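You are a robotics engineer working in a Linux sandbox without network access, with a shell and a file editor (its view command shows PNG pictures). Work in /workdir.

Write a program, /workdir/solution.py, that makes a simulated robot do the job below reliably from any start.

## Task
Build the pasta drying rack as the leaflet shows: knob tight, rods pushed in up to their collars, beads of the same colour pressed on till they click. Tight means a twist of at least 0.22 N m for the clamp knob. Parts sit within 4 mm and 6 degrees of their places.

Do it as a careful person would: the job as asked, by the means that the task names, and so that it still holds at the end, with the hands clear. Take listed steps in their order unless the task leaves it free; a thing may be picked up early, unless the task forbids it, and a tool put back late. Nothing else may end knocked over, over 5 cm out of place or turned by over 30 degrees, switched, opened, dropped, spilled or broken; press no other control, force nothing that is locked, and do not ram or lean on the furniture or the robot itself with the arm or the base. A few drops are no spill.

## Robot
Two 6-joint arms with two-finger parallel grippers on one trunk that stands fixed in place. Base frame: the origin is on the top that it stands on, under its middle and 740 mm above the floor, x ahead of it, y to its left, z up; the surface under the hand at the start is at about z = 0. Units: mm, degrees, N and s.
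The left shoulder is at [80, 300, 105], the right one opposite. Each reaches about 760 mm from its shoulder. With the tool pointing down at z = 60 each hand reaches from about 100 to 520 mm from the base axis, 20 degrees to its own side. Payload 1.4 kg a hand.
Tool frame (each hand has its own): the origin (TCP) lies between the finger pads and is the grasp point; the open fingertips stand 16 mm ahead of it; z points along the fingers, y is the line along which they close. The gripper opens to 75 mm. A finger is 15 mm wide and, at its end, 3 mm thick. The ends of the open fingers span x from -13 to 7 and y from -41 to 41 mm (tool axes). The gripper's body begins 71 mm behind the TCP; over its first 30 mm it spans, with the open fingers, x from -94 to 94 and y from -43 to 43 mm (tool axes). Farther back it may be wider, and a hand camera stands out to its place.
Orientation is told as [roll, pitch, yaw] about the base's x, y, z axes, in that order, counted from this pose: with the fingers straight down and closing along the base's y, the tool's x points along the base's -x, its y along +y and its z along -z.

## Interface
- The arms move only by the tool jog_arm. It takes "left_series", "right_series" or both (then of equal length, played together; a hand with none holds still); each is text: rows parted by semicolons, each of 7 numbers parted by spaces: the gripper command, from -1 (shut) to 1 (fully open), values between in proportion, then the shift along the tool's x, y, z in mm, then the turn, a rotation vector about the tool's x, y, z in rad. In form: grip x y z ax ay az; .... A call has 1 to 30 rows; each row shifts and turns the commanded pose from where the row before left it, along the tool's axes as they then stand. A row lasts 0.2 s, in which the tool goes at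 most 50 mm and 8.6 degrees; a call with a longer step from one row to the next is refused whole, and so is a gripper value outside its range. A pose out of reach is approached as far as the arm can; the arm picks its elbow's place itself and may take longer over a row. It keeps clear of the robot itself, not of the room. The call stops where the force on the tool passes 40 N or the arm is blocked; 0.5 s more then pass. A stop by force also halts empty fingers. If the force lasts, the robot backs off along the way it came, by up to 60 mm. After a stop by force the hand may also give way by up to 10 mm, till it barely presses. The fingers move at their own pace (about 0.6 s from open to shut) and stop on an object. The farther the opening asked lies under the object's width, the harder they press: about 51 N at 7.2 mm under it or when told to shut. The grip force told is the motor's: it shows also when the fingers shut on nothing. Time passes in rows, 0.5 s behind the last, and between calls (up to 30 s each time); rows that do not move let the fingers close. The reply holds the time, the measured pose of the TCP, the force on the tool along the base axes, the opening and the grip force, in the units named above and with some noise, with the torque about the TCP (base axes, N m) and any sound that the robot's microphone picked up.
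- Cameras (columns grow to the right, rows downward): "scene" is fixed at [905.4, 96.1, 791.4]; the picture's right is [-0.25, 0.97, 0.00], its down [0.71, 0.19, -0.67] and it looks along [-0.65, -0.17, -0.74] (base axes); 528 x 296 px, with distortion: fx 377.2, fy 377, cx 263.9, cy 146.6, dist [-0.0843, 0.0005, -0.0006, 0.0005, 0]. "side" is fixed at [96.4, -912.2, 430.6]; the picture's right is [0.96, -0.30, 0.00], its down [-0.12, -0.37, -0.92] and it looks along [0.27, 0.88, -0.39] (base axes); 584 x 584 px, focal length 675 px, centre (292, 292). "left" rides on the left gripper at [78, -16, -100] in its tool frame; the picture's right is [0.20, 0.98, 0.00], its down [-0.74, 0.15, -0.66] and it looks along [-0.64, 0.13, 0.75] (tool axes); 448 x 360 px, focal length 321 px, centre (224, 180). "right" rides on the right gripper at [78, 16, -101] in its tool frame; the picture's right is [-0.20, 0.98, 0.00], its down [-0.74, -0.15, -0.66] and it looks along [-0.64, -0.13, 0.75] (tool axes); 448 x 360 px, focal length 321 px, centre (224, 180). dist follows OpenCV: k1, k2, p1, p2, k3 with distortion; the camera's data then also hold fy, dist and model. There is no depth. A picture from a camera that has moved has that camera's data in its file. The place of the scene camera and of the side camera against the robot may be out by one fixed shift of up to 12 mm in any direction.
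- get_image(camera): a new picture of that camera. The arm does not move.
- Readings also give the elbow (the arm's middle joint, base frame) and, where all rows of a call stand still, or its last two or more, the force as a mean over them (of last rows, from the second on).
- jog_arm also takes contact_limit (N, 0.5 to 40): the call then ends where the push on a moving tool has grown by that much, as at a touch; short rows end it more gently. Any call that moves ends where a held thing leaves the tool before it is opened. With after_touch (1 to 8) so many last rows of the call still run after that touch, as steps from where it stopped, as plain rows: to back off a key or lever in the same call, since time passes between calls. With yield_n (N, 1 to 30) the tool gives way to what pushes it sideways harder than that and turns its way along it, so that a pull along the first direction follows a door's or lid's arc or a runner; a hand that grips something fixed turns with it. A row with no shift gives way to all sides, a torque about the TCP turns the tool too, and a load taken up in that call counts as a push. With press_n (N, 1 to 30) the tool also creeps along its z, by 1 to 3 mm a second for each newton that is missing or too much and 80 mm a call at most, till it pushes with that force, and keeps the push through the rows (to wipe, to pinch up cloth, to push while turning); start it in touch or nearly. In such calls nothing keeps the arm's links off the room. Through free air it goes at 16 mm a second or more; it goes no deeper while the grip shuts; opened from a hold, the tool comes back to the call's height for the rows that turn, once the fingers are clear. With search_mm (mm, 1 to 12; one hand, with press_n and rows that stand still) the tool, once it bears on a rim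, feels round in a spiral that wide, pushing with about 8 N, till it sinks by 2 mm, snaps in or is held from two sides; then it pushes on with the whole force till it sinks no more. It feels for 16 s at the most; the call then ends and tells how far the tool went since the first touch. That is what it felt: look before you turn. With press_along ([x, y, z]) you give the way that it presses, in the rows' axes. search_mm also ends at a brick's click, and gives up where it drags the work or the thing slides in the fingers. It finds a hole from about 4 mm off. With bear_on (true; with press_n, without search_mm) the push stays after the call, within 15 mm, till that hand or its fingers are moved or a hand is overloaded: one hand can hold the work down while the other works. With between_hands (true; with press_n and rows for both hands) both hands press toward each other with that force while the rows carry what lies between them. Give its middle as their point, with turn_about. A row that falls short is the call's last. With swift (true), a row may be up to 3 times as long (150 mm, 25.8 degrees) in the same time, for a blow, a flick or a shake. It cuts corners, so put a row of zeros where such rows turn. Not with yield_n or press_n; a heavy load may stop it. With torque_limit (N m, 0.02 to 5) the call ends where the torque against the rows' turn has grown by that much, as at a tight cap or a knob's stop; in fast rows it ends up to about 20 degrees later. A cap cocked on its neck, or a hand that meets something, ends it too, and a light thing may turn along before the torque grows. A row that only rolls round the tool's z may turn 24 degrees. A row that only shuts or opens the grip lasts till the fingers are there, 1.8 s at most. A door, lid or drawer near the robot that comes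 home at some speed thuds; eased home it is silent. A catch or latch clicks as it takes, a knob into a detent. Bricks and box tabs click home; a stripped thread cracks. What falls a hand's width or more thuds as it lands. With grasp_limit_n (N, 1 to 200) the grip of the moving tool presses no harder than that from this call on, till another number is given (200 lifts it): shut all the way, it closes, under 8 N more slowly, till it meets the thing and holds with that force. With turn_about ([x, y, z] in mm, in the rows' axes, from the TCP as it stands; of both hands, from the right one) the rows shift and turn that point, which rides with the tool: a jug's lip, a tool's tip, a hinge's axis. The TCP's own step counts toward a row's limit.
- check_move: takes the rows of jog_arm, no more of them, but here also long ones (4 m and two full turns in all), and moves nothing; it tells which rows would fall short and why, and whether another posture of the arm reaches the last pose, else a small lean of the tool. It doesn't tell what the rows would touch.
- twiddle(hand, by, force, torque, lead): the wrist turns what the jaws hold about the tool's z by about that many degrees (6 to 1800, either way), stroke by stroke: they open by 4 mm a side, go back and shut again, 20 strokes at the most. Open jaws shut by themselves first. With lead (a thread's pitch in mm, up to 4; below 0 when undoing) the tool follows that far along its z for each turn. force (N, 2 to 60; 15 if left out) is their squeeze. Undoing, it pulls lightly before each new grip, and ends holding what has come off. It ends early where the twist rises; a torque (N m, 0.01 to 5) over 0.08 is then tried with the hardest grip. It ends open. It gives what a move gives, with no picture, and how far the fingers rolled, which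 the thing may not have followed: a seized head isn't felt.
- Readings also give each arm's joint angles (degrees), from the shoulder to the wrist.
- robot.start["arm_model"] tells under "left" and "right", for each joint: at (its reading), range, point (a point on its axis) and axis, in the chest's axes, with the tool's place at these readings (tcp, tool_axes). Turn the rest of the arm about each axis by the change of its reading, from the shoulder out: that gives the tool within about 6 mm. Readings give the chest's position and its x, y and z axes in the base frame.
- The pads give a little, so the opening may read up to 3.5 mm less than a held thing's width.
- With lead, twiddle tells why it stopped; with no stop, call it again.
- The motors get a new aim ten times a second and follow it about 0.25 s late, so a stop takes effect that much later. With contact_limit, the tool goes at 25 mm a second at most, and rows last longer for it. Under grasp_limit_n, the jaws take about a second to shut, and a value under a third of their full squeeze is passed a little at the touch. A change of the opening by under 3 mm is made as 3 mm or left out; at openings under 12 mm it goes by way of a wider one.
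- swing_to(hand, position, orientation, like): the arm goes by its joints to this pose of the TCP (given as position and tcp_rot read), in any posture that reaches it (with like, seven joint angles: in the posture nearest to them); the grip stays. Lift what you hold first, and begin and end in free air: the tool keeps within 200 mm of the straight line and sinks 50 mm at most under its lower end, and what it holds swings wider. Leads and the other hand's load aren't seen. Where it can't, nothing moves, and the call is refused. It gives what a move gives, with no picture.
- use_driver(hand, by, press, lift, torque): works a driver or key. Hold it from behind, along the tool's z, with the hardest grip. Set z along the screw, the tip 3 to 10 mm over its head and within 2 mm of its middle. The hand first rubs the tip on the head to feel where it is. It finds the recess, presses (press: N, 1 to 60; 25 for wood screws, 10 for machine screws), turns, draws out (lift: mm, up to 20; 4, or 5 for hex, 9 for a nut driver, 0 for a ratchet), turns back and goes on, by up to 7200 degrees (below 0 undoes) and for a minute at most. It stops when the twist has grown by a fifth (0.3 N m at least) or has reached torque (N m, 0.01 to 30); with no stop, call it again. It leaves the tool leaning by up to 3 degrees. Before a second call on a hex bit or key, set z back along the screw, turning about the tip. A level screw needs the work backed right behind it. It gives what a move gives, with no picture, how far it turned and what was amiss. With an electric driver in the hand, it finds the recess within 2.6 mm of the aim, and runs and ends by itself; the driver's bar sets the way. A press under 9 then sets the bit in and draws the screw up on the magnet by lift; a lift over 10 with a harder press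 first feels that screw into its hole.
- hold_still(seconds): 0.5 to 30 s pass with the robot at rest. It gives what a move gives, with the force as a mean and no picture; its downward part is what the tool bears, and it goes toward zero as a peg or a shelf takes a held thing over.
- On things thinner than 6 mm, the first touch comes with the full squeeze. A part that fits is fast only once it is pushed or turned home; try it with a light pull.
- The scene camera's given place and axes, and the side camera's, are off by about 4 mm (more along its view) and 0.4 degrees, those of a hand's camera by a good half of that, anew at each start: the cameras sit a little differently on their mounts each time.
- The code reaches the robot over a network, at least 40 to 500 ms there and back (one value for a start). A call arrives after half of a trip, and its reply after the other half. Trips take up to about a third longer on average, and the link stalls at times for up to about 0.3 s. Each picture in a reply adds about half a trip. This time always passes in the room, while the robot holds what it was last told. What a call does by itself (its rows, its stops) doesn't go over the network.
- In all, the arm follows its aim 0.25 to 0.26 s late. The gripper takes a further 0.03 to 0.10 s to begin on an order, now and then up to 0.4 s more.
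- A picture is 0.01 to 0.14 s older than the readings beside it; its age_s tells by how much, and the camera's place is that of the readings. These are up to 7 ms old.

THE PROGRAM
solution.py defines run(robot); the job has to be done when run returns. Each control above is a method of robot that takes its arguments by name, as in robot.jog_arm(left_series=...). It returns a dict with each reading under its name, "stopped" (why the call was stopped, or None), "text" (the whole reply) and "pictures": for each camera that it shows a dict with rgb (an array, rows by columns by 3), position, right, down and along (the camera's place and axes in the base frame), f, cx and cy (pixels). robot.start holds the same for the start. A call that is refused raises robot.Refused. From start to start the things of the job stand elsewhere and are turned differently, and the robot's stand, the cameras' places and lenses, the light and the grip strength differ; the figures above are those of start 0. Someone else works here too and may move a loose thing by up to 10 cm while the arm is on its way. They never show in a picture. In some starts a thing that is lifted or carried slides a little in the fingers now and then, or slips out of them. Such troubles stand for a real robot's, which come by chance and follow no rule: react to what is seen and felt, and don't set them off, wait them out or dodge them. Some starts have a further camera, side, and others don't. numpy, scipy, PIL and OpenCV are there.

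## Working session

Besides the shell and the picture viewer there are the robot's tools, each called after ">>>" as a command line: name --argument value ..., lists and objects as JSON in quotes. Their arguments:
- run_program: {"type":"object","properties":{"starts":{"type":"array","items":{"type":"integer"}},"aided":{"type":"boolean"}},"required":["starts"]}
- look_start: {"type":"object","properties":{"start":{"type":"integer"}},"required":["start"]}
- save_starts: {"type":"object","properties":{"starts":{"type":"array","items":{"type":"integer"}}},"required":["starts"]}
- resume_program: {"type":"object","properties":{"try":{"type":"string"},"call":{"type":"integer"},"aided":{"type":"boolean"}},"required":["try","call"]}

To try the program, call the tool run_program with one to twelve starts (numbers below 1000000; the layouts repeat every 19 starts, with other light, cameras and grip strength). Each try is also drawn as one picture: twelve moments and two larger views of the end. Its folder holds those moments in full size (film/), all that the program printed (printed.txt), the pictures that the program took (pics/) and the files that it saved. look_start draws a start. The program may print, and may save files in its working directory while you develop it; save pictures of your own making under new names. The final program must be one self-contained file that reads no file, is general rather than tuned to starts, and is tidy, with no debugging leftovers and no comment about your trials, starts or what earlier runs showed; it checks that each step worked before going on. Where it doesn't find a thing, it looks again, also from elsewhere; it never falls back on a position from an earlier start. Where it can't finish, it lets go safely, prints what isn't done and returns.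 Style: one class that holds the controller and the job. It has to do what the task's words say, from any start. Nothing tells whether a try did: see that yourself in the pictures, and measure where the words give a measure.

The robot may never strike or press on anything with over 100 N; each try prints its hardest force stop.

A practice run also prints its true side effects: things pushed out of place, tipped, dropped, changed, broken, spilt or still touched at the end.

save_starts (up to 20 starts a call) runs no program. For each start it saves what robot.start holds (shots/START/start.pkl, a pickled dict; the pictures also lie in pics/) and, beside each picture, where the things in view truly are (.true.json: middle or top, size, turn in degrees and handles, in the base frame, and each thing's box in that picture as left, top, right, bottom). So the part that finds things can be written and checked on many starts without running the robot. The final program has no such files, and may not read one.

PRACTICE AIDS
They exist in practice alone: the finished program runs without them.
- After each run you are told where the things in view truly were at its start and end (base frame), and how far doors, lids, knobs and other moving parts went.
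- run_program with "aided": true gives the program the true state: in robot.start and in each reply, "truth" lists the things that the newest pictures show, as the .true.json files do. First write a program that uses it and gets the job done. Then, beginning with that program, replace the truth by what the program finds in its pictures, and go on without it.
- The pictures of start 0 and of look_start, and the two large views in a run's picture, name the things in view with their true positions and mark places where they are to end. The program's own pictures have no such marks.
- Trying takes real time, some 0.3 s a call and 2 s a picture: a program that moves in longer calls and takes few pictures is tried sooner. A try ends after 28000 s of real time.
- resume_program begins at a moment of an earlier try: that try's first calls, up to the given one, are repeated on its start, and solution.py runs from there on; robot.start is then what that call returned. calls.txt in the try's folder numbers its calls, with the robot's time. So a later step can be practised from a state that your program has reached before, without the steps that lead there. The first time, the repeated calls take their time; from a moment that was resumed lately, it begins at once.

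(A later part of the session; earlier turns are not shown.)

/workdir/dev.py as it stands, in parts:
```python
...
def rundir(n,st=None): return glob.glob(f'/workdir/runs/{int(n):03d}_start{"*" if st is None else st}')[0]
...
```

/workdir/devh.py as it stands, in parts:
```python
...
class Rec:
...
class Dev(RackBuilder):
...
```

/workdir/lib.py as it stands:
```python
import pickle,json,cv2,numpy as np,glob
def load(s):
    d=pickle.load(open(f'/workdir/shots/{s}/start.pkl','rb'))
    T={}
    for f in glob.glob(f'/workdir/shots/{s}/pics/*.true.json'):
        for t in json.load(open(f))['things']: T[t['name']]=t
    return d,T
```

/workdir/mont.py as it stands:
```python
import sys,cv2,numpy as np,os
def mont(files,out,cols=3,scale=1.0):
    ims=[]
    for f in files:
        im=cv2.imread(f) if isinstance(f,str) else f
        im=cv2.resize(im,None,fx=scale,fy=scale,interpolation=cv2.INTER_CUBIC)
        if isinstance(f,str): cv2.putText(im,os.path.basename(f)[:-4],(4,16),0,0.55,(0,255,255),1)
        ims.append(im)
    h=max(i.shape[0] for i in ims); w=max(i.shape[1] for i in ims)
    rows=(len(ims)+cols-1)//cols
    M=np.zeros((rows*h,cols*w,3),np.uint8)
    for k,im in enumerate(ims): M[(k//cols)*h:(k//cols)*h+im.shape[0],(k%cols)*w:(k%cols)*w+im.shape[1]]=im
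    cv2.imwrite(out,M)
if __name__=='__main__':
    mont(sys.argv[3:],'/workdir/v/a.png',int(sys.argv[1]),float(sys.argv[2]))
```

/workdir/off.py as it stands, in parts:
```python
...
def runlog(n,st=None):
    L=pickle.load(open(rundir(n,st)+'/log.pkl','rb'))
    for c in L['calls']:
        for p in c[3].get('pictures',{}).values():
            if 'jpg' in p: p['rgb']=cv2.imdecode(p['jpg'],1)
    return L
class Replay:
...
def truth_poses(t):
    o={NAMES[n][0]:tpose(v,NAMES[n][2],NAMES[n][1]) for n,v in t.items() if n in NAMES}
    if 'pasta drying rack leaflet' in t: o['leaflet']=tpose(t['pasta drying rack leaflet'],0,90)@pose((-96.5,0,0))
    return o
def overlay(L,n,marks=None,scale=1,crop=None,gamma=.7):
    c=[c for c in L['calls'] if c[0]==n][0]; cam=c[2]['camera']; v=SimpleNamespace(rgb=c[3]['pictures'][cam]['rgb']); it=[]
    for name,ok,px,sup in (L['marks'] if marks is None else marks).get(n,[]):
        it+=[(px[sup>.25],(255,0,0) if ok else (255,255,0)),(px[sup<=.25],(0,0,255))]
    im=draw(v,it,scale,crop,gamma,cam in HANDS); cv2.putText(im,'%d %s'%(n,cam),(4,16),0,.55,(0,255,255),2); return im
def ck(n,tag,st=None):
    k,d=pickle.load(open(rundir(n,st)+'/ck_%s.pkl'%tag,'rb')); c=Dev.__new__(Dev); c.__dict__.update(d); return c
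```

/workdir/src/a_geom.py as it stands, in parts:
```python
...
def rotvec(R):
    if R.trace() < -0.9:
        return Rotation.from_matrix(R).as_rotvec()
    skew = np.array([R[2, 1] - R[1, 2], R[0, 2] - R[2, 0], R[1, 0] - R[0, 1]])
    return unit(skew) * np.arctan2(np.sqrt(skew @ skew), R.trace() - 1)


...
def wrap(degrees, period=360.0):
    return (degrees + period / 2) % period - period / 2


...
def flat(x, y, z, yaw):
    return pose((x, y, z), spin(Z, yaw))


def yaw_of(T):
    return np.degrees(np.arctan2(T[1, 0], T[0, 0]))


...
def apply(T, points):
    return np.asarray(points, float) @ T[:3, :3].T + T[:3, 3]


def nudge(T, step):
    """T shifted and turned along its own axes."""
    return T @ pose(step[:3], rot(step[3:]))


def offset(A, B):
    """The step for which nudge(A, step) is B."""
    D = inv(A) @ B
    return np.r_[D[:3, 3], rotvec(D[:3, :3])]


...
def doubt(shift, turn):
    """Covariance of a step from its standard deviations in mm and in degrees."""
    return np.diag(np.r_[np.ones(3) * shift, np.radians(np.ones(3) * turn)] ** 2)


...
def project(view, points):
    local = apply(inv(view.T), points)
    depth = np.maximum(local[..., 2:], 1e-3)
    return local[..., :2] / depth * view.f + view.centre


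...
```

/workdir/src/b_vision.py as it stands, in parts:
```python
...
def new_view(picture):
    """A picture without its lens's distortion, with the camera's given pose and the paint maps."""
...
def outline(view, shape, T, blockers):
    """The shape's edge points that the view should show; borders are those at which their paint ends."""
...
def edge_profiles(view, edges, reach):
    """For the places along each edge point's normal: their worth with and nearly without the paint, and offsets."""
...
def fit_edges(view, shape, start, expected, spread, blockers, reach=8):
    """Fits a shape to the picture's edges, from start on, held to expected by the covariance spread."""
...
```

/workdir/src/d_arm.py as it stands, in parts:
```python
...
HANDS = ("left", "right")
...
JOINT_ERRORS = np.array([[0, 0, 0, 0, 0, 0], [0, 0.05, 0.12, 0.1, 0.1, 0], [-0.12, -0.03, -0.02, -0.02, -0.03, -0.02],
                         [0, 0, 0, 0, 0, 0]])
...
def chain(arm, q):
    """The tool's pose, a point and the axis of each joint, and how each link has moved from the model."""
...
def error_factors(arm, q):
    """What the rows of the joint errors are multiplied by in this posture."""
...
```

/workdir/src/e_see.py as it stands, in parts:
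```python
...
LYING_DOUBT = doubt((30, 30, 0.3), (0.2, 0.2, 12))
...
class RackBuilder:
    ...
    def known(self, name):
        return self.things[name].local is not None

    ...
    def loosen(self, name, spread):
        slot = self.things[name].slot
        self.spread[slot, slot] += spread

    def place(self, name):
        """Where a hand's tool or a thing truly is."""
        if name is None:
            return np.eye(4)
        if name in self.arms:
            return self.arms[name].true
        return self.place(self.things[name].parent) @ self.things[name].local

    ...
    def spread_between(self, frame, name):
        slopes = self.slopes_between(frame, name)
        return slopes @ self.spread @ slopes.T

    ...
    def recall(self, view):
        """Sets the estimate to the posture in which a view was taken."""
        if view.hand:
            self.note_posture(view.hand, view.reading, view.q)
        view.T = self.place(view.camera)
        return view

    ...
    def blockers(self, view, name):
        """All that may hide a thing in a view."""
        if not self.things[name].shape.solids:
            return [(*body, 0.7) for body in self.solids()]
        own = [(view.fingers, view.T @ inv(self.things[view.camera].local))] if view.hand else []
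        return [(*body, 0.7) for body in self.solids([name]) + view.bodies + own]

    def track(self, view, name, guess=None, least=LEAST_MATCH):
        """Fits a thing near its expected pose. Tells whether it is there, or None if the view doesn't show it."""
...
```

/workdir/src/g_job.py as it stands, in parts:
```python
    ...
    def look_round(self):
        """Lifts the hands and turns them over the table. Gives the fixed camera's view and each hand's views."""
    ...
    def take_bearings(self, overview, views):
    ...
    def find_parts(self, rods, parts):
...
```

>>> run_program --starts '[28,23,0]' --aided true

```text
start 28: the program ran to its end; ended at 49 s after 30 calls; force stops 0; side effects: none; picture: runs/009_start28/film.png
truly, at the start (base frame, mm): pasta rack base middle [246.0, -32.0, 15.0], turned 97.0 degrees; pasta rack post middle [415.0, 279.0, 95.0], turned -92.0 degrees; pasta rack beam middle [316.0, 139.0, 29.0], turned 83.0 degrees; clamp disc middle [360.0, 282.0, 22.0], turned -92.0 degrees; red drying rod middle [318.0, -324.0, 29.0], turned 4.0 degrees; yellow drying rod middle [368.0, -320.0, 29.0], turned 4.0 degrees; green drying rod middle [418.0, -316.0, 29.0], turned 4.0 degrees; blue drying rod middle [268.0, -328.0, 29.0], turned 4.0 degrees; clamp knob middle [542.0, 236.0, 15.0], turned 85.0 degrees; red end bead middle [247.0, 211.0, 26.0], turned 157.0 degrees; yellow end bead middle [302.0, 209.0, 26.0], turned 157.0 degrees; green end bead middle [250.0, 286.0, 26.0], turned 157.0 degrees; blue end bead middle [305.0, 284.0, 26.0], turned 157.0 degrees; rod holder middle [343.0, -322.0, 15.0], turned -86.0 degrees; pasta rack parts holder middle [331.0, 198.0, 9.0], turned -92.0 degrees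; pasta drying rack leaflet middle [565.0, -40.0, 133.0], turned -90.0 degrees
truly, at the end (base frame, mm): pasta rack base middle [246.0, -32.0, 15.0], turned 97.0 degrees; pasta rack post middle [415.0, 279.0, 95.0], turned -92.0 degrees; pasta rack beam middle [316.0, 139.0, 29.0], turned 83.0 degrees; clamp disc middle [360.0, 282.0, 22.0], turned -92.0 degrees; red drying rod middle [318.0, -324.0, 29.0], turned 4.0 degrees; yellow drying rod middle [368.0, -320.0, 29.0], turned 4.0 degrees; green drying rod middle [418.0, -316.0, 29.0], turned 4.0 degrees; blue drying rod middle [268.0, -328.0, 29.0], turned 4.0 degrees; clamp knob middle [542.0, 236.0, 15.0], turned 85.0 degrees; red end bead middle [247.0, 211.0, 26.0], turned 157.0 degrees; yellow end bead middle [302.0, 209.0, 26.0], turned 157.0 degrees; green end bead middle [250.0, 286.0, 26.0], turned 157.0 degrees; blue end bead middle [305.0, 284.0, 26.0], turned 157.0 degrees; pasta rack parts holder middle [331.0, 198.0, 9.0], turned -92.0 degrees; rod holder middle [343.0, -322.0, 15.0], turned -86.0 degrees; pasta drying rack leaflet middle [565.0, -40.0, 133.0], turned -90.0 degrees
calls 30 pics 14 cpu 29

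start 23: the program ran to its end; ended at 47 s after 30 calls; force stops 0; side effects: none; picture: runs/009_start23/film.png
truly, at the start (base frame, mm): pasta rack base middle [232.0, -33.0, 15.0], turned -86.0 degrees; pasta rack post middle [375.0, 280.0, 95.0], turned -90.0 degrees; pasta rack beam middle [206.0, 123.0, 29.0], turned -70.0 degrees; clamp disc middle [363.0, 233.0, 22.0], turned 171.0 degrees; red drying rod middle [264.0, -300.0, 29.0], turned -1.0 degrees; yellow drying rod middle [314.0, -301.0, 29.0], turned -1.0 degrees; green drying rod middle [364.0, -302.0, 29.0], turned -1.0 degrees; blue drying rod middle [214.0, -299.0, 29.0], turned -1.0 degrees; clamp knob middle [357.0, 168.0, 31.0], turned 104.0 degrees; red end bead middle [210.0, 205.0, 26.0], turned 160.0 degrees; yellow end bead middle [265.0, 205.0, 26.0], turned 160.0 degrees; green end bead middle [210.0, 280.0, 26.0], turned 160.0 degrees; blue end bead middle [265.0, 280.0, 26.0], turned 160.0 degrees; rod holder middle [288.0, -300.0, 15.0], turned -91.0 degrees; pasta rack parts holder middle [295.0, 195.0, 9.0], turned -90.0 degrees; pasta drying rack leaflet middle [515.0, -40.0, 133.0], turned -90.0 degrees
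truly, at the end (base frame, mm): pasta rack base middle [232.0, -33.0, 15.0], turned -86.0 degrees; pasta rack post middle [375.0, 280.0, 95.0], turned -90.0 degrees; pasta rack beam middle [206.0, 123.0, 29.0], turned -70.0 degrees; clamp disc middle [363.0, 233.0, 22.0], turned 171.0 degrees; red drying rod middle [264.0, -300.0, 29.0], turned -1.0 degrees; yellow drying rod middle [314.0, -301.0, 29.0], turned -1.0 degrees; green drying rod middle [364.0, -302.0, 29.0], turned -1.0 degrees; blue drying rod middle [214.0, -299.0, 29.0], turned -1.0 degrees; clamp knob middle [357.0, 168.0, 31.0], turned 104.0 degrees; red end bead middle [210.0, 205.0, 26.0], turned 160.0 degrees; yellow end bead middle [265.0, 205.0, 26.0], turned 160.0 degrees; green end bead middle [210.0, 280.0, 26.0], turned 160.0 degrees; blue end bead middle [265.0, 280.0, 26.0], turned 160.0 degrees; pasta rack parts holder middle [295.0, 195.0, 9.0], turned -90.0 degrees; rod holder middle [288.0, -300.0, 15.0], turned -91.0 degrees; pasta drying rack leaflet middle [515.0, -40.0, 133.0], turned -90.0 degrees
calls 30 pics 14 cpu 29

start 0: the program ran to its end; ended at 55 s after 30 calls; force stops 0; side effects: none; picture: runs/009_start0/film.png
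truly, at the start (base frame, mm): pasta rack base middle [394.0, -35.0, 15.0], turned 1.0 degrees; pasta rack post middle [475.0, 280.0, 95.0], turned -90.0 degrees; pasta rack beam middle [395.0, 115.0, 29.0], turned -90.0 degrees; clamp disc middle [420.0, 280.0, 22.0], turned -90.0 degrees; red drying rod middle [355.0, -346.0, 29.0], turned 5.0 degrees; yellow drying rod middle [405.0, -342.0, 29.0], turned 5.0 degrees; green drying rod middle [455.0, -337.0, 29.0], turned 5.0 degrees; blue drying rod middle [305.0, -351.0, 29.0], turned 5.0 degrees; clamp knob middle [484.0, 178.0, 31.0], turned 113.0 degrees; red end bead middle [310.0, 205.0, 26.0], turned 160.0 degrees; yellow end bead middle [365.0, 205.0, 26.0], turned 160.0 degrees; green end bead middle [310.0, 280.0, 26.0], turned 160.0 degrees; blue end bead middle [365.0, 280.0, 26.0], turned 160.0 degrees; rod holder middle [379.0, -344.0, 15.0], turned -85.0 degrees; pasta rack parts holder middle [395.0, 195.0, 9.0], turned -90.0 degrees; pasta drying rack leaflet middle [615.0, -40.0, 133.0], turned -90.0 degrees
truly, at the end (base frame, mm): pasta rack base middle [394.0, -35.0, 15.0], turned 1.0 degrees; pasta rack post middle [475.0, 280.0, 95.0], turned -90.0 degrees; pasta rack beam middle [395.0, 115.0, 29.0], turned -90.0 degrees; clamp disc middle [420.0, 280.0, 22.0], turned -90.0 degrees; red drying rod middle [355.0, -346.0, 29.0], turned 5.0 degrees; yellow drying rod middle [405.0, -342.0, 29.0], turned 5.0 degrees; green drying rod middle [455.0, -337.0, 29.0], turned 5.0 degrees; blue drying rod middle [305.0, -351.0, 29.0], turned 5.0 degrees; clamp knob middle [484.0, 178.0, 31.0], turned 113.0 degrees; red end bead middle [310.0, 205.0, 26.0], turned 160.0 degrees; yellow end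 bead middle [365.0, 205.0, 26.0], turned 160.0 degrees; green end bead middle [310.0, 280.0, 26.0], turned 160.0 degrees; blue end bead middle [365.0, 280.0, 26.0], turned 160.0 degrees; pasta rack parts holder middle [395.0, 195.0, 9.0], turned -90.0 degrees; rod holder middle [379.0, -344.0, 15.0], turned -85.0 degrees; pasta drying rack leaflet middle [615.0, -40.0, 133.0], turned -90.0 degrees
calls 30 pics 14 cpu 27
```

```bash
cd /workdir; cat >> off.py <<'E'
def errors(c,T):
    o=[]
    for n,P in T.items():
        if not c.known(n): o.append(n+' MISSING'); continue
        per=1 if n in('disc','knob') else 180 if n in ('base','post') else 360
        o.append('%s %s %.0f'%(n,(c.place(n)-P)[:3,3].round().astype(int),wrap(yaw_of(c.place(n))-yaw_of(P),per)))
    return ' | '.join(o)
E
cat > t15.py <<'E'
from off import *
for st in map(int,sys.argv[2:]):
    print('--',st); os.system('grep "find " %s/log.txt'%rundir(sys.argv[1],st))
    import off; off.LOG=open('/dev/null','w')
    c=ck(sys.argv[1],'views',st); c.find_parts(c.rods,c.parts)
    print(errors(c,truth_poses(load(st%19)[1])))
E
python3 t15.py 9 28 23 0; grep -n NAMES shapes_dev.py | head -3
```

```text
   find base True 0.9s [(0.8, [236, -28, 0], 0), (0.8, [236, -37, 0], 10), (0.8, [224, -37, 0], 0), (0.79, [236, -28, 0], 20)]
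   find tray True 0.3s [(0.73, [320, 205, 0], -5), (0.72, [329, 205, 0], 3), (0.72, [313, 196, 0], -5), (0.71, [313, 196, 0], 3)]
   find holder True 0.6s [(0.7, [329, -325, 0], 5), (0.69, [329, -325, 0], 10), (0.63, [320, -325, 0], 0), (0.63, [313, -325, 0], 5)]
   find leaflet True 3.4s [(0.85, [480, -50, 0], 0), (0.84, [470, -50, 0], 0), (0.81, [480, -40, 0], 0), (0.43, [470, -60, 0], 5)]
   find post True 1.7s [(0.66, [433, 272, 4], 0), (0.49, [439, 278, 4], 0), (0.29, [433, 272, 4], 90), (0.28, [439, 278, 4], 30)]
   find red rod True 1.3s [(0.65, [320, -328, 29], 4), (0.65, [320, -332, 29], 4), (0.65, [316, -328, 29], 7), (0.65, [316, -332, 29], 4)]
   find yellow rod True 1.3s [(0.68, [368, -324, 29], 1), (0.68, [368, -328, 29], 1), (0.67, [368, -328, 29], 4), (0.67, [364, -324, 29], 7)]
   find green rod True 1.9s [(0.71, [416, -324, 29], 4), (0.71, [416, -324, 29], 1), (0.71, [416, -324, 29], 1), (0.71, [416, -328, 29], 4)]
   find blue rod True 1.7s [(0.71, [268, -328, 29], 4), (0.71, [268, -332, 29], 4), (0.71, [268, -332, 29], 4), (0.44, [268, -340, 29], 4)]
   find beam True 13.4s [(0.56, [323, 132, 29], 174), (0.56, [323, 132, 29], 174), (0.56, [323, 132, 29], 174), (0.56, [323, 132, 29], 168)]
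   find red bead True 1.8s [(0.51, [257, 206, 26], 180), (0.51, [257, 206, 26], 0), (0.51, [257, 206, 26], 0), (0.5, [253, 210, 26], 0)]
   find yellow bead True 2.3s [(0.5, [309, 202, 26], 180), (0.49, [309, 206, 26], 180), (0.49, [309, 206, 26], 0), (0.49, [309, 206, 26], 0)]
   find green bead True 1.4s [(0.53, [261, 282, 26], 180), (0.53, [261, 282, 26], 180), (0.5, [261, 282, 26], 0), (0.5, [261, 282, 26], 0)]
   find blue bead True 2.0s [(0.57, [313, 278, 26], 180), (0.57, [313, 278, 26], 180), (0.56, [313, 278, 26], 0), (0.56, [313, 278, 26], 0)]
   find disc True 0.8s [(0.76, [369, 278, 16], 0), (0.76, [369, 278, 16], 0), (0.39, [229, 142, 16], 0), (0.16, [253, 54, 16], 0)]
   find knob False 0.8s [(0.4, [353, 282, 16], 0), (0.25, [277, 78, 16], 0), (0.21, [477, 174, 16], 0), (0.16, [209, 166, 16], 0)]
   find base True 0.8s [(0.83, [236, -28, 0], 10), (0.83, [236, -28, 0], 0), (0.83, [224, -28, 0], 10), (0.83, [224, -28, 0], 0)]
   find tray True 0.3s [(0.76, [320, 205, 0], 3), (0.76, [304, 205, 0], 3), (0.76, [304, 205, 0], -5), (0.61, [304, 205, 0], 11)]
   find holder True 0.6s [(0.59, [304, -291, 0], -5), (0.59, [295, -291, 0], 0), (0.57, [295, -291, 0], 5), (0.39, [347, -291, 0], 0)]
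   find leaflet True 3.1s [(0.78, [420, -30, 0], 5), (0.77, [410, -20, 0], 5), (0.52, [420, -10, 0], 0), (0.33, [410, -40, 0], 10)]
   find post True 1.3s [(0.75, [359, 296, 4], 0), (0.59, [365, 296, 4], 0), (0.39, [359, 296, 4], 90), (0.33, [365, 296, 4], 90)]
   find red rod True 1.3s [(0.5, [275, -285, 29], 1), (0.5, [275, -285, 29], 1), (0.5, [275, -289, 29], 1), (0.5, [275, -289, 29], 1)]
   find yellow rod True 1.4s [(0.59, [331, -281, 29], 4), (0.59, [331, -281, 29], -2), (0.59, [331, -285, 29], 1), (0.59, [327, -285, 29], 1)]
   find green rod True 2.2s [(0.69, [379, -281, 29], 4), (0.69, [379, -281, 29], 1), (0.69, [379, -281, 29], 1), (0.62, [379, -281, 29], -2)]
   find blue rod True 2.4s [(0.72, [235, -289, 29], 1), (0.72, [235, -289, 29], 1), (0.72, [231, -285, 29], 4), (0.72, [231, -285, 29], 1)]
   find beam True 11.5s [(0.77, [197, 135, 29], 18), (0.77, [197, 135, 29], 18), (0.77, [197, 129, 29], 30), (0.77, [197, 129, 29], 24)]
   find red bead True 2.1s [(0.48, [199, 213, 26], 180), (0.48, [199, 213, 26], 0), (0.47, [195, 209, 26], 0), (0.47, [195, 209, 26], 0)]
   find yellow bead True 2.4s [(0.51, [251, 217, 26], 0), (0.51, [251, 217, 26], 0), (0.5, [251, 217, 26], 180), (0.5, [251, 217, 26], 180)]
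   find green bead True 1.8s [(0.53, [191, 289, 26], 180), (0.53, [191, 285, 26], 180), (0.53, [191, 285, 26], 0), (0.52, [191, 289, 26], 0)]
   find blue bead True 1.7s [(0.62, [247, 289, 26], 0), (0.62, [247, 289, 26], 0), (0.62, [247, 289, 26], 0), (0.61, [247, 289, 26], 180)]
   find disc True 0.9s [(0.76, [346, 249, 16], 0), (0.76, [342, 253, 16], 0), (0.76, [342, 249, 16], 0), (0.29, [282, 73, 16], 0)]
   find knob True 0.9s [(0.64, [342, 185, 16], 0), (0.62, [346, 185, 16], 0), (0.62, [346, 185, 16], 0), (0.32, [330, 249, 16], 0)]
   find base True 1.0s [(0.84, [391, -19, 0], -80), (0.83, [391, -19, 0], 80), (0.83, [391, -19, 0], -90), (0.38, [373, 8, 0], 0)]
   find tray True 0.8s [(0.8, [392, 214, 0], -5), (0.8, [392, 205, 0], 3), (0.56, [392, 266, 0], 3), (0.56, [392, 266, 0], -5)]
   find holder True 1.0s [(0.63, [392, -325, 0], 0), (0.58, [392, -325, 0], 10), (0.45, [392, -325, 0], -5), (0.44, [383, -316, 0], 15)]
   find leaflet True 2.5s [(0.84, [510, -40, 0], 0), (0.74, [510, 0, 0], 0), (0.55, [500, -100, 0], 0), (0.48, [500, -50, 0], 5)]
   find post False 0.8s [(0.38, [416, 282, 4], 0), (0.3, [482, 288, 4], 30), (0.29, [476, 288, 4], 30), (0.26, [428, 288, 4], -30)]
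   find red rod True 1.3s [(0.62, [346, -343, 29], 3), (0.62, [342, -343, 29], 9), (0.62, [342, -343, 29], 9), (0.62, [342, -343, 29], 6)]
   find yellow rod True 1.6s [(0.69, [394, -339, 29], 6), (0.69, [394, -339, 29], 3), (0.69, [394, -343, 29], 6), (0.69, [394, -343, 29], 6)]
   find green rod True 1.7s [(0.69, [442, -335, 29], 9), (0.69, [442, -335, 29], 6), (0.69, [442, -335, 29], 6), (0.69, [442, -335, 29], 3)]
   find blue rod True 1.8s [(0.7, [294, -347, 29], 6), (0.68, [294, -343, 29], 6), (0.68, [294, -343, 29], 6), (0.5, [294, -355, 29], 6)]
   find beam True 12.3s [(0.79, [380, 119, 29], 6), (0.79, [380, 119, 29], 0), (0.79, [380, 113, 29], 0), (0.79, [378, 119, 29], 6)]
   find red bead True 2.0s [(0.49, [296, 206, 26], 0), (0.49, [296, 206, 26], 0), (0.49, [296, 206, 26], 0), (0.46, [296, 206, 26], 180)]
   find yellow bead True 2.0s [(0.49, [352, 206, 26], 180), (0.49, [352, 206, 26], 180), (0.48, [352, 206, 26], 0), (0.48, [352, 206, 26], 0)]
   find green bead True 1.4s [(0.56, [296, 282, 26], 180), (0.56, [296, 282, 26], 180), (0.54, [296, 282, 26], 0), (0.54, [296, 282, 26], 0)]
   find blue bead True 1.8s [(0.6, [348, 282, 26], 0), (0.6, [348, 278, 26], 0), (0.59, [352, 278, 26], 0), (0.59, [348, 282, 26], 180)]
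   find disc True 0.6s [(0.83, [404, 282, 16], 0), (0.83, [404, 282, 16], 0), (0.44, [288, 114, 16], 0), (0.3, [400, 122, 16], 0)]
   find knob True 0.5s [(0.6, [472, 178, 16], 0), (0.59, [468, 178, 16], 0), (0.28, [452, 282, 16], 0), (0.19, [468, 162, 16], 0)]
-- 28
base [ 2 -3  0] -1 | post [ 8 -4  0] -1 | beam [ 6 -4  0] -1 | disc [ 8 -6  0] -0 | red rod [-2 -5  0] -0 | yellow rod [-2 -5  0] -0 | green rod [-2 -6  0] -0 | blue rod [-1 -4  0] -0 | knob MISSING | red bead [ 7 -3  0] -178 | yellow bead [ 7 -5  0] -164 | green bead [ 8 -3  0] -173 | blue bead [ 9 -5  0] -176 | holder [-1 -5  0] -1 | tray [ 7 -4  0] -1 | leaflet [ 5 -7  0] -1
-- 23
base [ 0 10  0] 4 | post [-21  19   0] 3 | beam [-9  7  0] 4 | disc [-17  17   0] -0 | red rod [19 15  0] 3 | yellow rod [19 18  0] 3 | green rod [18 21  0] 3 | blue rod [19 12  0] 3 | knob [-12  16   0] 0 | red bead [-13   7   0] -176 | yellow bead [-14  11   0] 0 | green bead [-19   7   0] -169 | blue bead [-18  11   0] 2 | holder [17 16  0] 4 | tray [-13  13   0] 4 | leaflet [ 3 19  0] 3
-- 0
base [-14   3   0] -0 | post MISSING | beam [-14   2   0] 0 | disc [-15   1   0] -0 | red rod [-12   3   0] 1 | yellow rod [-13   4   0] 1 | green rod [-13   4   0] 1 | blue rod [-12   2   0] 1 | knob [-14   2   0] -0 | red bead [-14   2   0] -1 | yellow bead [-13   1   0] 179 | green bead [-15   2   0] -171 | blue bead [-14   2   0] -2 | holder [-12   3   0] 1 | tray [-15   3   0] 0 | leaflet [-10   4   0] 0
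46:NAMES={'pasta rack base':('base',90,0),'pasta rack parts holder':('tray',90,0),'rod holder':('holder',90,0),'pasta rack post':('post',90,4),'pasta rack beam':('beam',90,29),'clamp disc':('disc',0,16),'clamp knob':('knob',0,16)}
47:for c in COL: NAMES[c+' drying rod']=(c+' rod',0,29); NAMES[c+' end bead']=(c+' bead',-160,26)
48:def truth_poses(t): return {NAMES[n][0]:tpose(v,NAMES[n][2],NAMES[n][1]) for n,v in t.items() if n in NAMES}
```

```bash
cd /workdir; grep -v "find " runs/009_start23/log.txt | grep -v "^#.*at" | cut -c1-130 | head -50; cat > t14.py <<'E'
from off import *
ims=[]
L=runlog(9,23)
ns=[k[0] for k in L['calls'] if k[1]=='get_image' and k[2]['camera']!='scene']
ims+=[overlay(L,n,None,1) for n in ns[:6]]
mont(ims,'v/a.png',3)
E
python3 t14.py
```

```text
#6 t13 PIC left
#9 t15 PIC left
#11 t17 PIC left
#13 t20 PIC right
#16 t23 PIC right
#18 t24 PIC right
=== CHECKPOINT round 18
    base         True m0.84 n301 d[ 1.1  0.2 -4.1] [-0.3  0.3 -5.6] -> [237.3 -26.9  -0. ] y4.4 t0.0
    tray         True m0.76 n239 d[-18.8  -2.8  -2.7] [-0.5  0.3 -2.5] -> [304.5 203.5  -0. ] y0.5 t0.1
    holder       True m0.60 n432 d[ 8.1  6.3 -9. ] [-0.  -0.  -0.4] -> [ 300.  -287.5   -0. ] y-0.4 t0.0
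    left fingers True m0.95 n112 d[-1.6 -0.2  5.8] [-0.1  0.4  0. ] -> [161.  136.8 203.9] y123.1 t169.4
    left fingers True m0.92 n112 d[-0.2  0.   0.6] [-0.   0.2  0.1] -> [221.9 207.3 201.3] y149.1 t169.9
    left fingers True m0.95 n112 d[0.1 0.1 0.1] [0.  0.2 0.2] -> [247.7 298.8 201.1] y179.3 t170.0
    base         True m0.89 n237 d[-14.4 -38.2  15.2] [-3.9 -1.1  0.8] -> [228.5 -30.2   0. ] y4.9 t0.0
    tray         True m0.60 n77 d[-6.6  0.6 -0.8] [ 0.1 -0.   0.2] -> [285.1 197.1   0. ] y0.7 t0.1
    base         True m0.95 n91 d[ 0.1 -0.9 -6.8] [ 0.3 -0.1  0. ] -> [222.4 -31.5  -0. ] y4.8 t0.1
    tray         True m0.74 n86 d[-0.2  4.   0. ] [ 0.1 -0.   0. ] -> [278.6 198.8  -0. ] y1.0 t0.1
    right fingers True m0.91 n112 d[ 4.3 -1.2 -2.5] [ 0.6  0.3 -0.3] -> [ 157.2 -142.3  202.4] y-121.9 t169.8
    right fingers True m0.91 n112 d[ 0.2 -0.  -0.1] [ 0.2  0.1 -0. ] -> [ 224.2 -203.6  202.6] y-150.2 t169.6
    right fingers True m0.94 n112 d[ 0.1 -0.1  0. ] [ 0.1  0.1 -0.1] -> [ 249.8 -300.6  201.8] y-179.5 t169.8
    base         True m0.82 n243 d[ 11.9 -41.5 -14.2] [-4.1  2.9  0.2] -> [221.9 -29.5   0. ] y6.0 t0.1
    tray         True m0.73 n136 d[ 7.7 -3.8 -2.8] [0.2 0.9 0.5] -> [279.8 202.8  -0. ] y2.4 t0.1
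    base         True m0.89 n135 d[-0.9  1.8  2.9] [0.5 1.3 0.8] -> [226.7 -27.    0. ] y7.0 t0.2
    tray         True m0.80 n51 d[-2.8  0.  -1.3] [-0.3  0.6  0.4] -> [280.8 204.8  -0.1] y2.9 t0.1
    leaflet      True m0.99 n34 d[-3.3  7.3 -0.3] [-0.1  0.  -2.1] -> [415.8 -23.1  -0. ] y2.9 t0.0
    leaflet      True m0.88 n38 d[ 2.6 -9.3  0.7] [-0.2 -0.  -0. ] -> [417.5 -27.1   0. ] y3.3 t0.0
    leaflet      True m0.76 n32 d[ 2.4 -0.7  0.4] [-0.  -0.  -0.3] -> [418.4 -27.1   0. ] y3.1 t0.0
    leaflet      True m0.78 n39 d[-4.   8.1 -0. ] [-0.   0.2 -0.2] -> [417.9 -23.8   0. ] y3.0 t0.0
    leaflet      True m0.84 n21 d[0.9 1.4 0.2] [-0.3  0.1  0.6] -> [418.1 -23.7   0. ] y2.9 t0.0
    post         True m0.78 n224 d[-3.6 -0.5 -1.1] [ 0.9 -0.4  3. ] -> [354.3 294.6   4. ] y2.6 t0.2
    post         True m0.82 n120 d[ 0.2  0.8 -0.2] [ 0.2 -0.1  0.3] -> [354.6 295.    4. ] y2.8 t0.2
=== CHECKPOINT bearings 18
#20 t34 PIC right
#22 t36 PIC right
#24 t40 PIC right
#26 t42 PIC left
#28 t44 PIC left
#30 t47 PIC left
=== CHECKPOINT views 30
    red rod      True m0.75 n327 d[ 2.1  3.  -1.3] [ 0. -0.  1.] -> [ 276.8 -286.2   29. ] y2.4 t0.0
    red rod      True m0.74 n309 d[-1.3  2.2  0.2] [ 0.6  0.3 -0.3] -> [ 277.5 -285.5   29. ] y2.3 t0.1
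    red rod      True m0.76 n279 d[ 4.5 -2.9  0.5] [-0.2 -0.4  0. ] -> [ 280.4 -285.7   28.9] y2.3 t0.1
    yellow rod   True m0.72 n334 d[ 1.4  0.2 -1.6] [0.1 0.2 0.9] -> [ 332.2 -284.5   28.9] y2.3 t0.0
    yellow rod   True m0.71 n327 d[-2.7  1.2 -0.4] [ 0.2  0.2 -0.3] -> [ 331.3 -283.7   28.9] y2.1 t0.1
    yellow rod   True m0.81 n191 d[-0.8  0.6 -1. ] [-0.1  0.2  0. ] -> [ 331.2 -283.5   28.9] y2.2 t0.1
    green rod    True m0.75 n315 d[ 3.9 -1.  -1.9] [0.2 0.3 0.9] -> [ 382.5 -281.5   28.9] y2.2 t0.1
    green rod    True m0.74 n288 d[-1.6  0.2 -0.7] [ 0.2  0.2 -0. ] -> [ 381.8 -281.4   28.9] y2.2 t0.1
    green rod    True m0.82 n208 d[-0.9  0.7 -0.8] [0.  0.1 0.1] -> [ 381.5 -281.1   28.8] y2.3 t0.1
    blue rod     True m0.77 n340 d[ 0.5 -1.9  0.8] [-0.3  0.1 -1.9] -> [ 231.7 -287.1   29.1] y2.5 t0.1
    blue rod     True m0.78 n273 d[-0.4 -0.3  0.9] [ 0.2  0.1 -0.2] -> [ 231.4 -287.2   29.1] y2.3 t0.0
```

View /workdir/v/a.png

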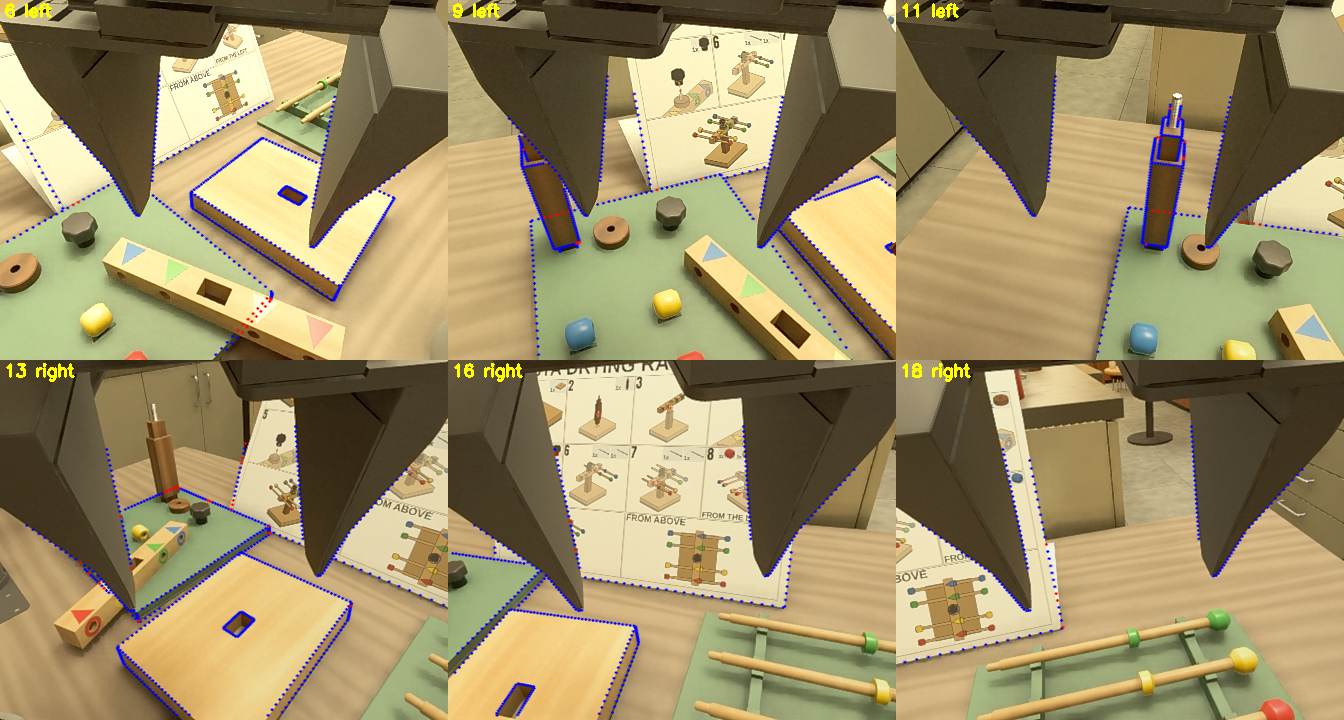

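```bash
cd /workdir; cat > t16.py <<'E'
from off import *
import off
st=int(sys.argv[1])
L=runlog(9,st); off.LOG=open('/dev/null','w')
c=Dev(Rec(Replay(L))); ov,views=c.look_round(); T=truth_poses(load(st%19)[1])
c.take_bearings(ov,views)
def show():
    print(errors(c,{k:T[k] for k in ('base','tray','holder','leaflet')}), 'sd', np.sqrt(np.diag(c.spread_between(None,'base')))*[1,1,1,57,57,57])
    for h,a in c.arms.items(): print('  ',h,a.errors[0],a.errors[1],offset(a.mount,c.things[h+' camera'].local)*[1,1,1,57,57,57])
    print('   scene',offset(new_view(L['start']['pictures']['scene']).T,c.place('scene camera'))*[1,1,1,57,57,57])
show()
c0=Dev(Rec(Replay(L)))
for it in range(3):
    c.spread=c0.spread.copy()
    for n in ('base','tray','holder','leaflet'): c.loosen(n,LYING_DOUBT)
    off.LOG=sys.stdout if it==2 else off.LOG
    for v in [ov]+views['left']+views['right']:
        for n in ('base','tray')+((v.hand+' fingers',) if v.hand else ('holder',)): c.track(c.recall(v),n)
    show()
E
python3 t16.py 23
```

```text
base [-3  7  0] 3 | tray [-14  11   0] 3 | holder [ 7 11  0] 2 | leaflet [ 0 16  0] 3 sd [1.68 1.36 0.29 0.16 0.16 0.32]
   left [-1.69 -0.24  0.08  4.11  0.73  0.21] [0.   0.05 0.13 0.12 0.11 0.  ] [ 0.62  1.93 -5.39 -0.29 -0.05 -0.15]
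   right [ 3.47 -0.67 -0.43 -4.11 -0.59  1.79] [0.   0.03 0.1  0.08 0.09 0.  ] [ 1.64  1.03  4.32 -0.16  0.17  0.4 ]
   scene [ 10.76   2.97 -11.1    0.2   -1.05  -1.32]
base [-5  7  0] 3 | tray [-15  11   0] 3 | holder [ 8 11  0] 3 | leaflet [ 0 16  0] 3 sd [1.43 1.23 0.28 0.15 0.15 0.27]
   left [-1.66 -0.39  0.28  4.14  0.7  -0.08] [ 0.    0.05  0.14  0.12  0.11 -0.  ] [ 0.6   1.74 -5.5  -0.4  -0.05 -0.19]
   right [ 3.07 -0.54  0.38 -5.31 -1.15  1.73] [0.   0.03 0.14 0.08 0.09 0.  ] [ 1.6   0.94  4.4  -0.21  0.2   0.51]
   scene [ 18.67   3.25 -16.23   0.21  -1.64  -1.67]
base [-1  9  0] 4 | tray [-14  13   0] 4 | holder [14 13  0] 3 | leaflet [ 0 16  0] 3 sd [1.43 1.18 0.28 0.15 0.15 0.26]
   left [-2.16 -0.24  0.17  4.22  0.78  0.1 ] [0.   0.05 0.13 0.12 0.11 0.  ] [ 0.58  1.68 -5.5  -0.43 -0.05 -0.21]
   right [ 4.7  -0.66 -0.12 -4.72  0.17  2.72] [0.   0.02 0.11 0.08 0.08 0.  ] [ 1.74  0.91  4.4  -0.23  0.16  0.53]
   scene [ 28.25   0.44 -14.99   0.21  -2.1   -2.09]
    base         True m0.84 n301 d[-5.2 -4.2  7.2] [-0.2 -0.1 -0.1] -> [226.1 -26.5   0.3] y7.4 t0.3
    tray         True m0.79 n209 d[-3.6 -4.7  0.6] [-0.5  0.  -0.2] -> [278.1 206.8  -0.2] y3.4 t0.2
    holder       True m0.61 n432 d[ 0.8  4.  -9.2] [ 0.2  0.  -0. ] -> [ 300.  -285.8   -0.1] y2.3 t0.1
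    base         True m0.89 n237 d[ 2.6 -1.6 -0.1] [-0.1 -0.1  0.2] -> [228.7 -23.5   0.3] y7.4 t0.3
    left fingers True m0.95 n112 d[ 0.   0.  -0.1] [-0.   0.  -0.1] -> [157.3 158.6 204.4] y125.0 t173.9
    base         True m0.92 n89 d[-0.1 -2.2 -1.6] [-0.1  0.2 -0.1] -> [229.3 -25.3   0.3] y7.2 t0.3
    left fingers True m0.92 n112 d[-0.   0.   0.1] [0.  0.  0.1] -> [209.9 224.2 202.4] y151.0 t174.1
    left fingers True m0.94 n112 d[ 0.1  0.  -0. ] [0.1 0.  0.1] -> [228.3 307.  201.8] y-178.8 t174.2
    base         True m0.84 n242 d[ 3.3  0.4 -0. ] [0.5 0.1 0.3] -> [229.6 -24.7   0.2] y7.5 t0.3
    right fingers True m0.91 n112 d[-0.1  1.3 -0.2] [ 0.1  0.  -0.1] -> [ 148.8 -115.8  206.2] y-119.9 t164.6
    base         True m0.90 n136 d[-0.1  2.  -0.8] [-0.2  0.3  0. ] -> [231.5 -23.5   0.2] y7.7 t0.3
    right fingers True m0.91 n112 d[-0.1  0.   0.1] [-0. -0.  0.] -> [ 232.  -177.3  207.8] y-148.2 t163.7
    right fingers True m0.94 n112 d[-0.  -0.   0.1] [-0.  0. -0.] -> [ 269.6 -281.7  206.4] y-177.4 t164.0
base [ 0 10  0] 4 | tray [-14  14   0] 4 | holder [17 15  0] 4 | leaflet [ 0 16  0] 3 sd [1.3  1.16 0.28 0.15 0.15 0.25]
   left [-2.46 -0.22  0.15  4.27  0.73  0.02] [0.   0.05 0.13 0.12 0.11 0.  ] [ 0.55  1.65 -5.5  -0.44 -0.04 -0.23]
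   right [ 4.96 -0.38 -0.31 -4.74  0.38  2.74] [0.   0.02 0.1  0.08 0.08 0.  ] [ 1.77  0.91  4.42 -0.23  0.15  0.55]
   scene [ 34.37  -1.24 -13.67   0.18  -2.41  -2.26]
```

```bash
cd /workdir; cat > t17.py <<'E'
from off import *
import off
from scipy.optimize import least_squares
for st in map(int,sys.argv[2:]):
    L=runlog(sys.argv[1],st); off.LOG=open('/dev/null','w')
    c=Dev(Rec(Replay(L))); ov,views=c.look_round(); T=truth_poses(load(st%19)[1])
    c.take_bearings(ov,views)
    for v in views['left']+views['right']:
        c.recall(v); P=[];U=[];N=[];W=[]
        for n in ('base','tray','post'):
            if not c.known(n): continue
            sh=c.things[n].shape; A=c.place(n)
            f=fit_edges(v,sh,A,A,doubt(5,2),c.blockers(v,n),6)
            if f is None or f.match<.6: continue
            e=outline(v,sh,f.T,c.blockers(v,n)); w,s,pl=edge_profiles(v,e,3); k=(w/(1+pl**2)).argmax(1); r=np.arange(len(k))
            B=T[n] if abs(wrap(yaw_of(T[n])-yaw_of(A)))<90 else T[n]@flat(0,0,0,180)
            P.append(apply(B,e.points)); U.append(e.pixels+e.normals*pl[r,k][:,None]); N.append(e.normals); W.append(w[r,k]>.3)
        if not P: continue
        P,U,N,W=map(np.concatenate,(P,U,N,W)); P,U,N=P[W],U[W],N[W]
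        if len(P)<150: continue
        def res(x):
            u=SimpleNamespace(T=nudge(v.T,x[:6]*[1,1,1,.01,.01,.01]),f=v.f*(1+x[6]/100 if len(x)>6 else 1),centre=v.centre); return ((project(u,P)-U)*N).sum(1)
        a=least_squares(res,np.zeros(6),loss='soft_l1'); b=least_squares(res,np.r_[a.x,0],loss='soft_l1')
        print(st,v.hand,'f',v.f,len(P),'rms %.2f -> %.2f  f%+.1f%%'%(a.fun.std(),b.fun.std(),b.x[6]),a.x*[1,1,1,.57,.57,.57],'mount',offset(c.arms[v.hand].mount,c.things[v.camera].local)[:3])
E
python3 t17.py 9 23 28 0
```

```text
23 left f 321.4 296 rms 0.65 -> 0.64  f-1.6% [10.02  4.41  9.95 -0.31 -2.03  2.17] mount [ 0.62  1.93 -5.39]
23 left f 321.4 292 rms 0.72 -> 0.71  f+1.5% [ 7.78 12.44 14.07  0.17 -2.76  1.89] mount [ 0.62  1.93 -5.39]
23 left f 321.4 262 rms 0.61 -> 0.61  f-1.0% [-3.34 16.78 14.84  0.81 -2.96  1.79] mount [ 0.62  1.93 -5.39]
23 right f 321.4 494 rms 0.58 -> 0.57  f-0.5% [15.42 -6.57 -2.33 -0.61 -3.49  1.12] mount [1.64 1.03 4.32]
23 right f 321.4 186 rms 0.49 -> 0.48  f-0.8% [ 5.12 -8.53 -9.5  -1.08 -3.19  1.35] mount [1.64 1.03 4.32]
28 left f 321.4 319 rms 0.69 -> 0.65  f-2.4% [-7.37 -5.37 -2.53  0.02  1.07 -0.02] mount [-0.32 -1.27  2.91]
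28 left f 321.4 364 rms 0.74 -> 0.71  f+3.1% [-2.5  -5.98 -5.52 -0.18  0.68 -0.17] mount [-0.32 -1.27  2.91]
28 left f 321.4 282 rms 0.65 -> 0.65  f-1.1% [ 2.94 -0.63 -9.49  0.62  0.58 -0.52] mount [-0.32 -1.27  2.91]
28 right f 321.4 467 rms 0.62 -> 0.62  f+0.5% [ 4.28 -1.77  0.27 -0.13  0.14 -0.77] mount [-0.6  -2.09  1.09]
28 right f 321.4 169 rms 0.55 -> 0.54  f-0.6% [ 1.67 -1.84 -0.11 -0.22  0.64 -0.57] mount [-0.6  -2.09  1.09]
0 left f 321.4 313 rms 0.60 -> 0.54  f-5.0% [6.34 8.93 6.64 0.22 0.21 0.27] mount [-0.27  0.45 -4.49]
0 left f 321.4 327 rms 0.57 -> 0.57  f-0.8% [ 1.52  6.63 11.48 -0.43  0.03  0.36] mount [-0.27  0.45 -4.49]
0 right f 321.4 342 rms 0.66 -> 0.65  f+2.1% [-9.79  2.35  6.67 -0.34 -0.34 -0.19] mount [-1.11  0.93 -3.48]
0 right f 321.4 296 rms 0.71 -> 0.70  f-2.1% [-4.74  7.34  6.1  -0.16 -0.42 -0.11] mount [-1.11  0.93 -3.48]
```

```bash
cd /workdir; cat > t18.py <<'E'
from off import *
import off
from scipy.optimize import least_squares
for st in map(int,sys.argv[2:]):
    L=runlog(sys.argv[1],st); off.LOG=open('/dev/null','w')
    c=ck(sys.argv[1],'views',st); c.find_parts(c.rods,c.parts); T=truth_poses(load(st%19)[1])
    c1=Dev(Rec(Replay(L))); ov,views=c1.look_round()
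    for hand in HANDS:
      D=[]
      for v in views[hand]+(c.rods if hand=='right' else c.parts):
        c.recall(v); P=[];U=[];N=[];W=[]
        for n in T:
            if not c.known(n) or 'bead' in n or n in('leaflet','knob','disc'): continue
            sh=c.things[n].shape; A=c.place(n)
            f=fit_edges(v,sh,A,A,doubt(5,2),c.blockers(v,n),8)
            if f is None or f.match<.6: continue
            e=outline(v,sh,f.T,c.blockers(v,n)); w,s,pl=edge_profiles(v,e,3); k=(w/(1+pl**2)).argmax(1); r=np.arange(len(k))
            B=T[n] if abs(wrap(yaw_of(T[n])-yaw_of(A)))<90 else T[n]@flat(0,0,0,180)
            P.append(apply(B,e.points)); U.append(e.pixels+e.normals*pl[r,k][:,None]); N.append(e.normals); W.append(w[r,k]>.3)
        if not P: continue
        P,U,N,W=map(np.concatenate,(P,U,N,W)); P,U,N=P[W],U[W],N[W]
        def res(x):
            u=SimpleNamespace(T=nudge(v.T,x[:6]*[1,1,1,.01,.01,.01]),f=v.f,centre=v.centre); return ((project(u,P)-U)*N).sum(1)
        a=least_squares(res,np.zeros(6),loss='soft_l1'); C=nudge(v.T,a.x*[1,1,1,.01,.01,.01]); D.append((c.arms[hand].q.copy(),C,len(P),a.fun.std(),v))
      arm=c.arms[hand]; M=c.things[hand+' camera'].local
      def pred(x,q): return chain(arm,q+x[:6]+JOINT_ERRORS[1]*error_factors(arm,q)[1])[0]@M
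      def res(x): return np.concatenate([offset(pred(x,q),C)*[1,1,1,200,200,200] for q,C,*_ in D])
      a=least_squares(res,np.zeros(6)); print(st,hand,a.x,'est',arm.errors[0])
      for q,C,n,r,v in D:
          Pp=pred(a.x,q); print('   ',q.round(),n,'%.2f'%r,(C-Pp)[:3,3],np.degrees(rotvec(C[:3,:3]@Pp[:3,:3].T)), 'read-vs-chain',offset(chain(arm,v.q)[0],v.reading)*[1,1,1,57,57,57])
E
python3 t18.py 9 23 0
```

```text
23 left [-2.23  2.95 -1.86  2.69  0.14 -3.34] est [-2.74 -0.4   0.36  4.1   0.58 -0.33]
    [ 58. -15.  97.  86.  90.   1.] 698 0.63 [-0.58  8.53 -0.37] [ 0.39 -0.35  0.21] read-vs-chain [-0.48 -0.03 -0.33  0.08 -0.1  -0.04]
    [ 30. -15.  99.  86.  90.  -1.] 526 0.54 [-2.02 -0.57  0.63] [ 0.02 -0.27 -0.05] read-vs-chain [-0.    0.3  -0.43  0.06 -0.01 -0.12]
    [  0. -15.  98.  86.  90.  -0.] 357 0.53 [ 6.81 -6.37  3.66] [-0.68  0.72 -0.64] read-vs-chain [ 0.2   0.2  -0.32 -0.02  0.02  0.04]
    [ 33. -26. 119.  78.  90.   6.] 423 0.61 [ 1.92  1.09 -1.68] [ 0.22 -0.1   0.15] read-vs-chain [-0.28  0.05 -0.09  0.03  0.03 -0.06]
    [ 26. -30. 124.  67.  83. -25.] 558 0.76 [ 1.32 -1.59 -2.89] [-0.16  0.01 -0.02] read-vs-chain [-0.13  0.16 -0.38  0.04 -0.08 -0.12]
    [ 42. -14. 115.  67. 102.  59.] 306 0.49 [2.23 1.64 0.41] [-0.15 -0.31  0.07] read-vs-chain [ 0.36  0.23 -0.26  0.01  0.06  0.04]
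23 right [ 2.44 -4.31  1.79 -3.88  0.08  3.7 ] est [ 3.54 -0.62 -1.02 -4.86 -0.95  1.46]
    [ 58. -16.  98.  86.  89.  -0.] 1055 1.55 [-5.2  15.54 -2.45] [-0.84 -0.03 -0.08] read-vs-chain [ 0.32  1.3   0.11 -0.19  0.02 -0.03]
    [ 30. -15.  98.  86.  90.   1.] 619 0.53 [-2.1   7.   -0.86] [-0.49 -0.18 -0.03] read-vs-chain [ 0.58  0.36  0.07 -0.14  0.03 -0.09]
    [ -0. -15.  98.  86.  90.  -0.] 739 0.80 [-4.15 -8.81 -1.28] [ 0.21 -0.69  0.32] read-vs-chain [-0.2   0.21  0.04 -0.01 -0.02 -0.09]
    [  4. -22. 116.  86.  90.   3.] 1254 0.93 [-4.14 -4.19  2.48] [ 0.57 -0.15 -0.26] read-vs-chain [-0.11  0.23  0.11  0.    0.08 -0.09]
    [-27. -25. 121.  84.  77. -75.] 1315 0.84 [ -7.71 -12.2    1.86] [ 0.24 -0.81  0.05] read-vs-chain [ 1.16  0.85  0.06 -0.15  0.03 -0.05]
    [ 27. -22. 120.  81. 104.  62.] 1311 0.82 [-5.92  2.73  1.51] [ 0.    0.42 -0.26] read-vs-chain [-1.3   0.21  0.28 -0.04 -0.02 -0.07]
0 left [ 0.09  1.95 -1.87  2.    2.03 -1.33] est [ 0.94 -0.56  0.26  2.79  2.18 -0.27]
    [ 58. -15.  98.  86.  89.   0.] 810 0.68 [ 2.59  5.05 -0.24] [0.75 0.03 0.19] read-vs-chain [ 0.6  -0.5  -0.12 -0.09  0.18  0.28]
    [ 30. -15.  98.  86.  90.  -1.] 702 0.63 [ 0.23  0.29 -1.7 ] [ 0.24  0.03 -0.18] read-vs-chain [ 0.3   0.14 -0.27 -0.06  0.09  0.1 ]
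    [  0. -15.  98.  86.  90.   0.] 350 0.34 [ 0.23 -4.13 -2.53] [-0.49 -0.15 -0.17] read-vs-chain [ 0.11 -0.2  -0.18 -0.05 -0.01  0.07]
    [ 21.  -6. 104.  73.  88.   4.] 525 0.56 [ 0.89 -0.59  0.6 ] [ 0.11 -0.07  0.13] read-vs-chain [ 0.5  -0.12  0.02 -0.05  0.02  0.12]
    [ 16.  -8. 110.  62.  80. -32.] 606 0.51 [ 0.78 -2.42  0.52] [ 0.02  0.03 -0.17] read-vs-chain [ 0.3  -0.02 -0.27 -0.05  0.08 -0.02]
    [29.  3. 99. 64. 99. 49.] 285 0.41 [1.66 0.49 2.3 ] [0.01 0.01 0.1 ] read-vs-chain [ 0.48 -0.26 -0.11 -0.02  0.02  0.04]
0 right [-0.9   0.56 -1.75  2.97 -1.8   0.21] est [-0.44 -0.35  0.07  2.39 -1.93  0.38]
    [ 58. -15.  98.  86.  90.   1.] 1044 0.74 [ 5.92 -2.13 -5.37] [-0.79 -0.34 -0.13] read-vs-chain [ 0.88 -0.14 -0.3   0.   -0.12  0.07]
    [ 30. -15.  98.  86.  90.  -0.] 1147 0.69 [ 5.98 -1.2  -5.23] [-0.35 -0.14  0.19] read-vs-chain [ 0.21 -0.27 -0.03  0.06 -0.03  0.06]
    [ -0. -15.  98.  86.  90.  -0.] 1435 0.85 [ 5.81 -0.24 -5.41] [ 0.2  -0.26 -0.04] read-vs-chain [-0.05  0.05 -0.01 -0.05 -0.04  0.03]
    [-62.  -5. 103.  74.  92.   3.] 23 0.30 [-2.58 18.28 26.11] [-0.44  0.45 -0.71] read-vs-chain [-0.32  0.7   0.12 -0.06 -0.01  0.02]
    [-27.  -5. 107.  71.  77. -77.] 1394 0.88 [ 5.85  2.41 -5.12] [ 0.43 -0.28 -0.34] read-vs-chain [ 0.81 -0.31 -0.18  0.06 -0.09  0.01]
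    [  8. -12. 113.  65. 101.  40.] 1315 0.91 [ 5.34 -1.65 -3.06] [ 0.43 -0.19 -0.15] read-vs-chain [-0.79  0.15  0.35 -0.03 -0.    0.05]
```

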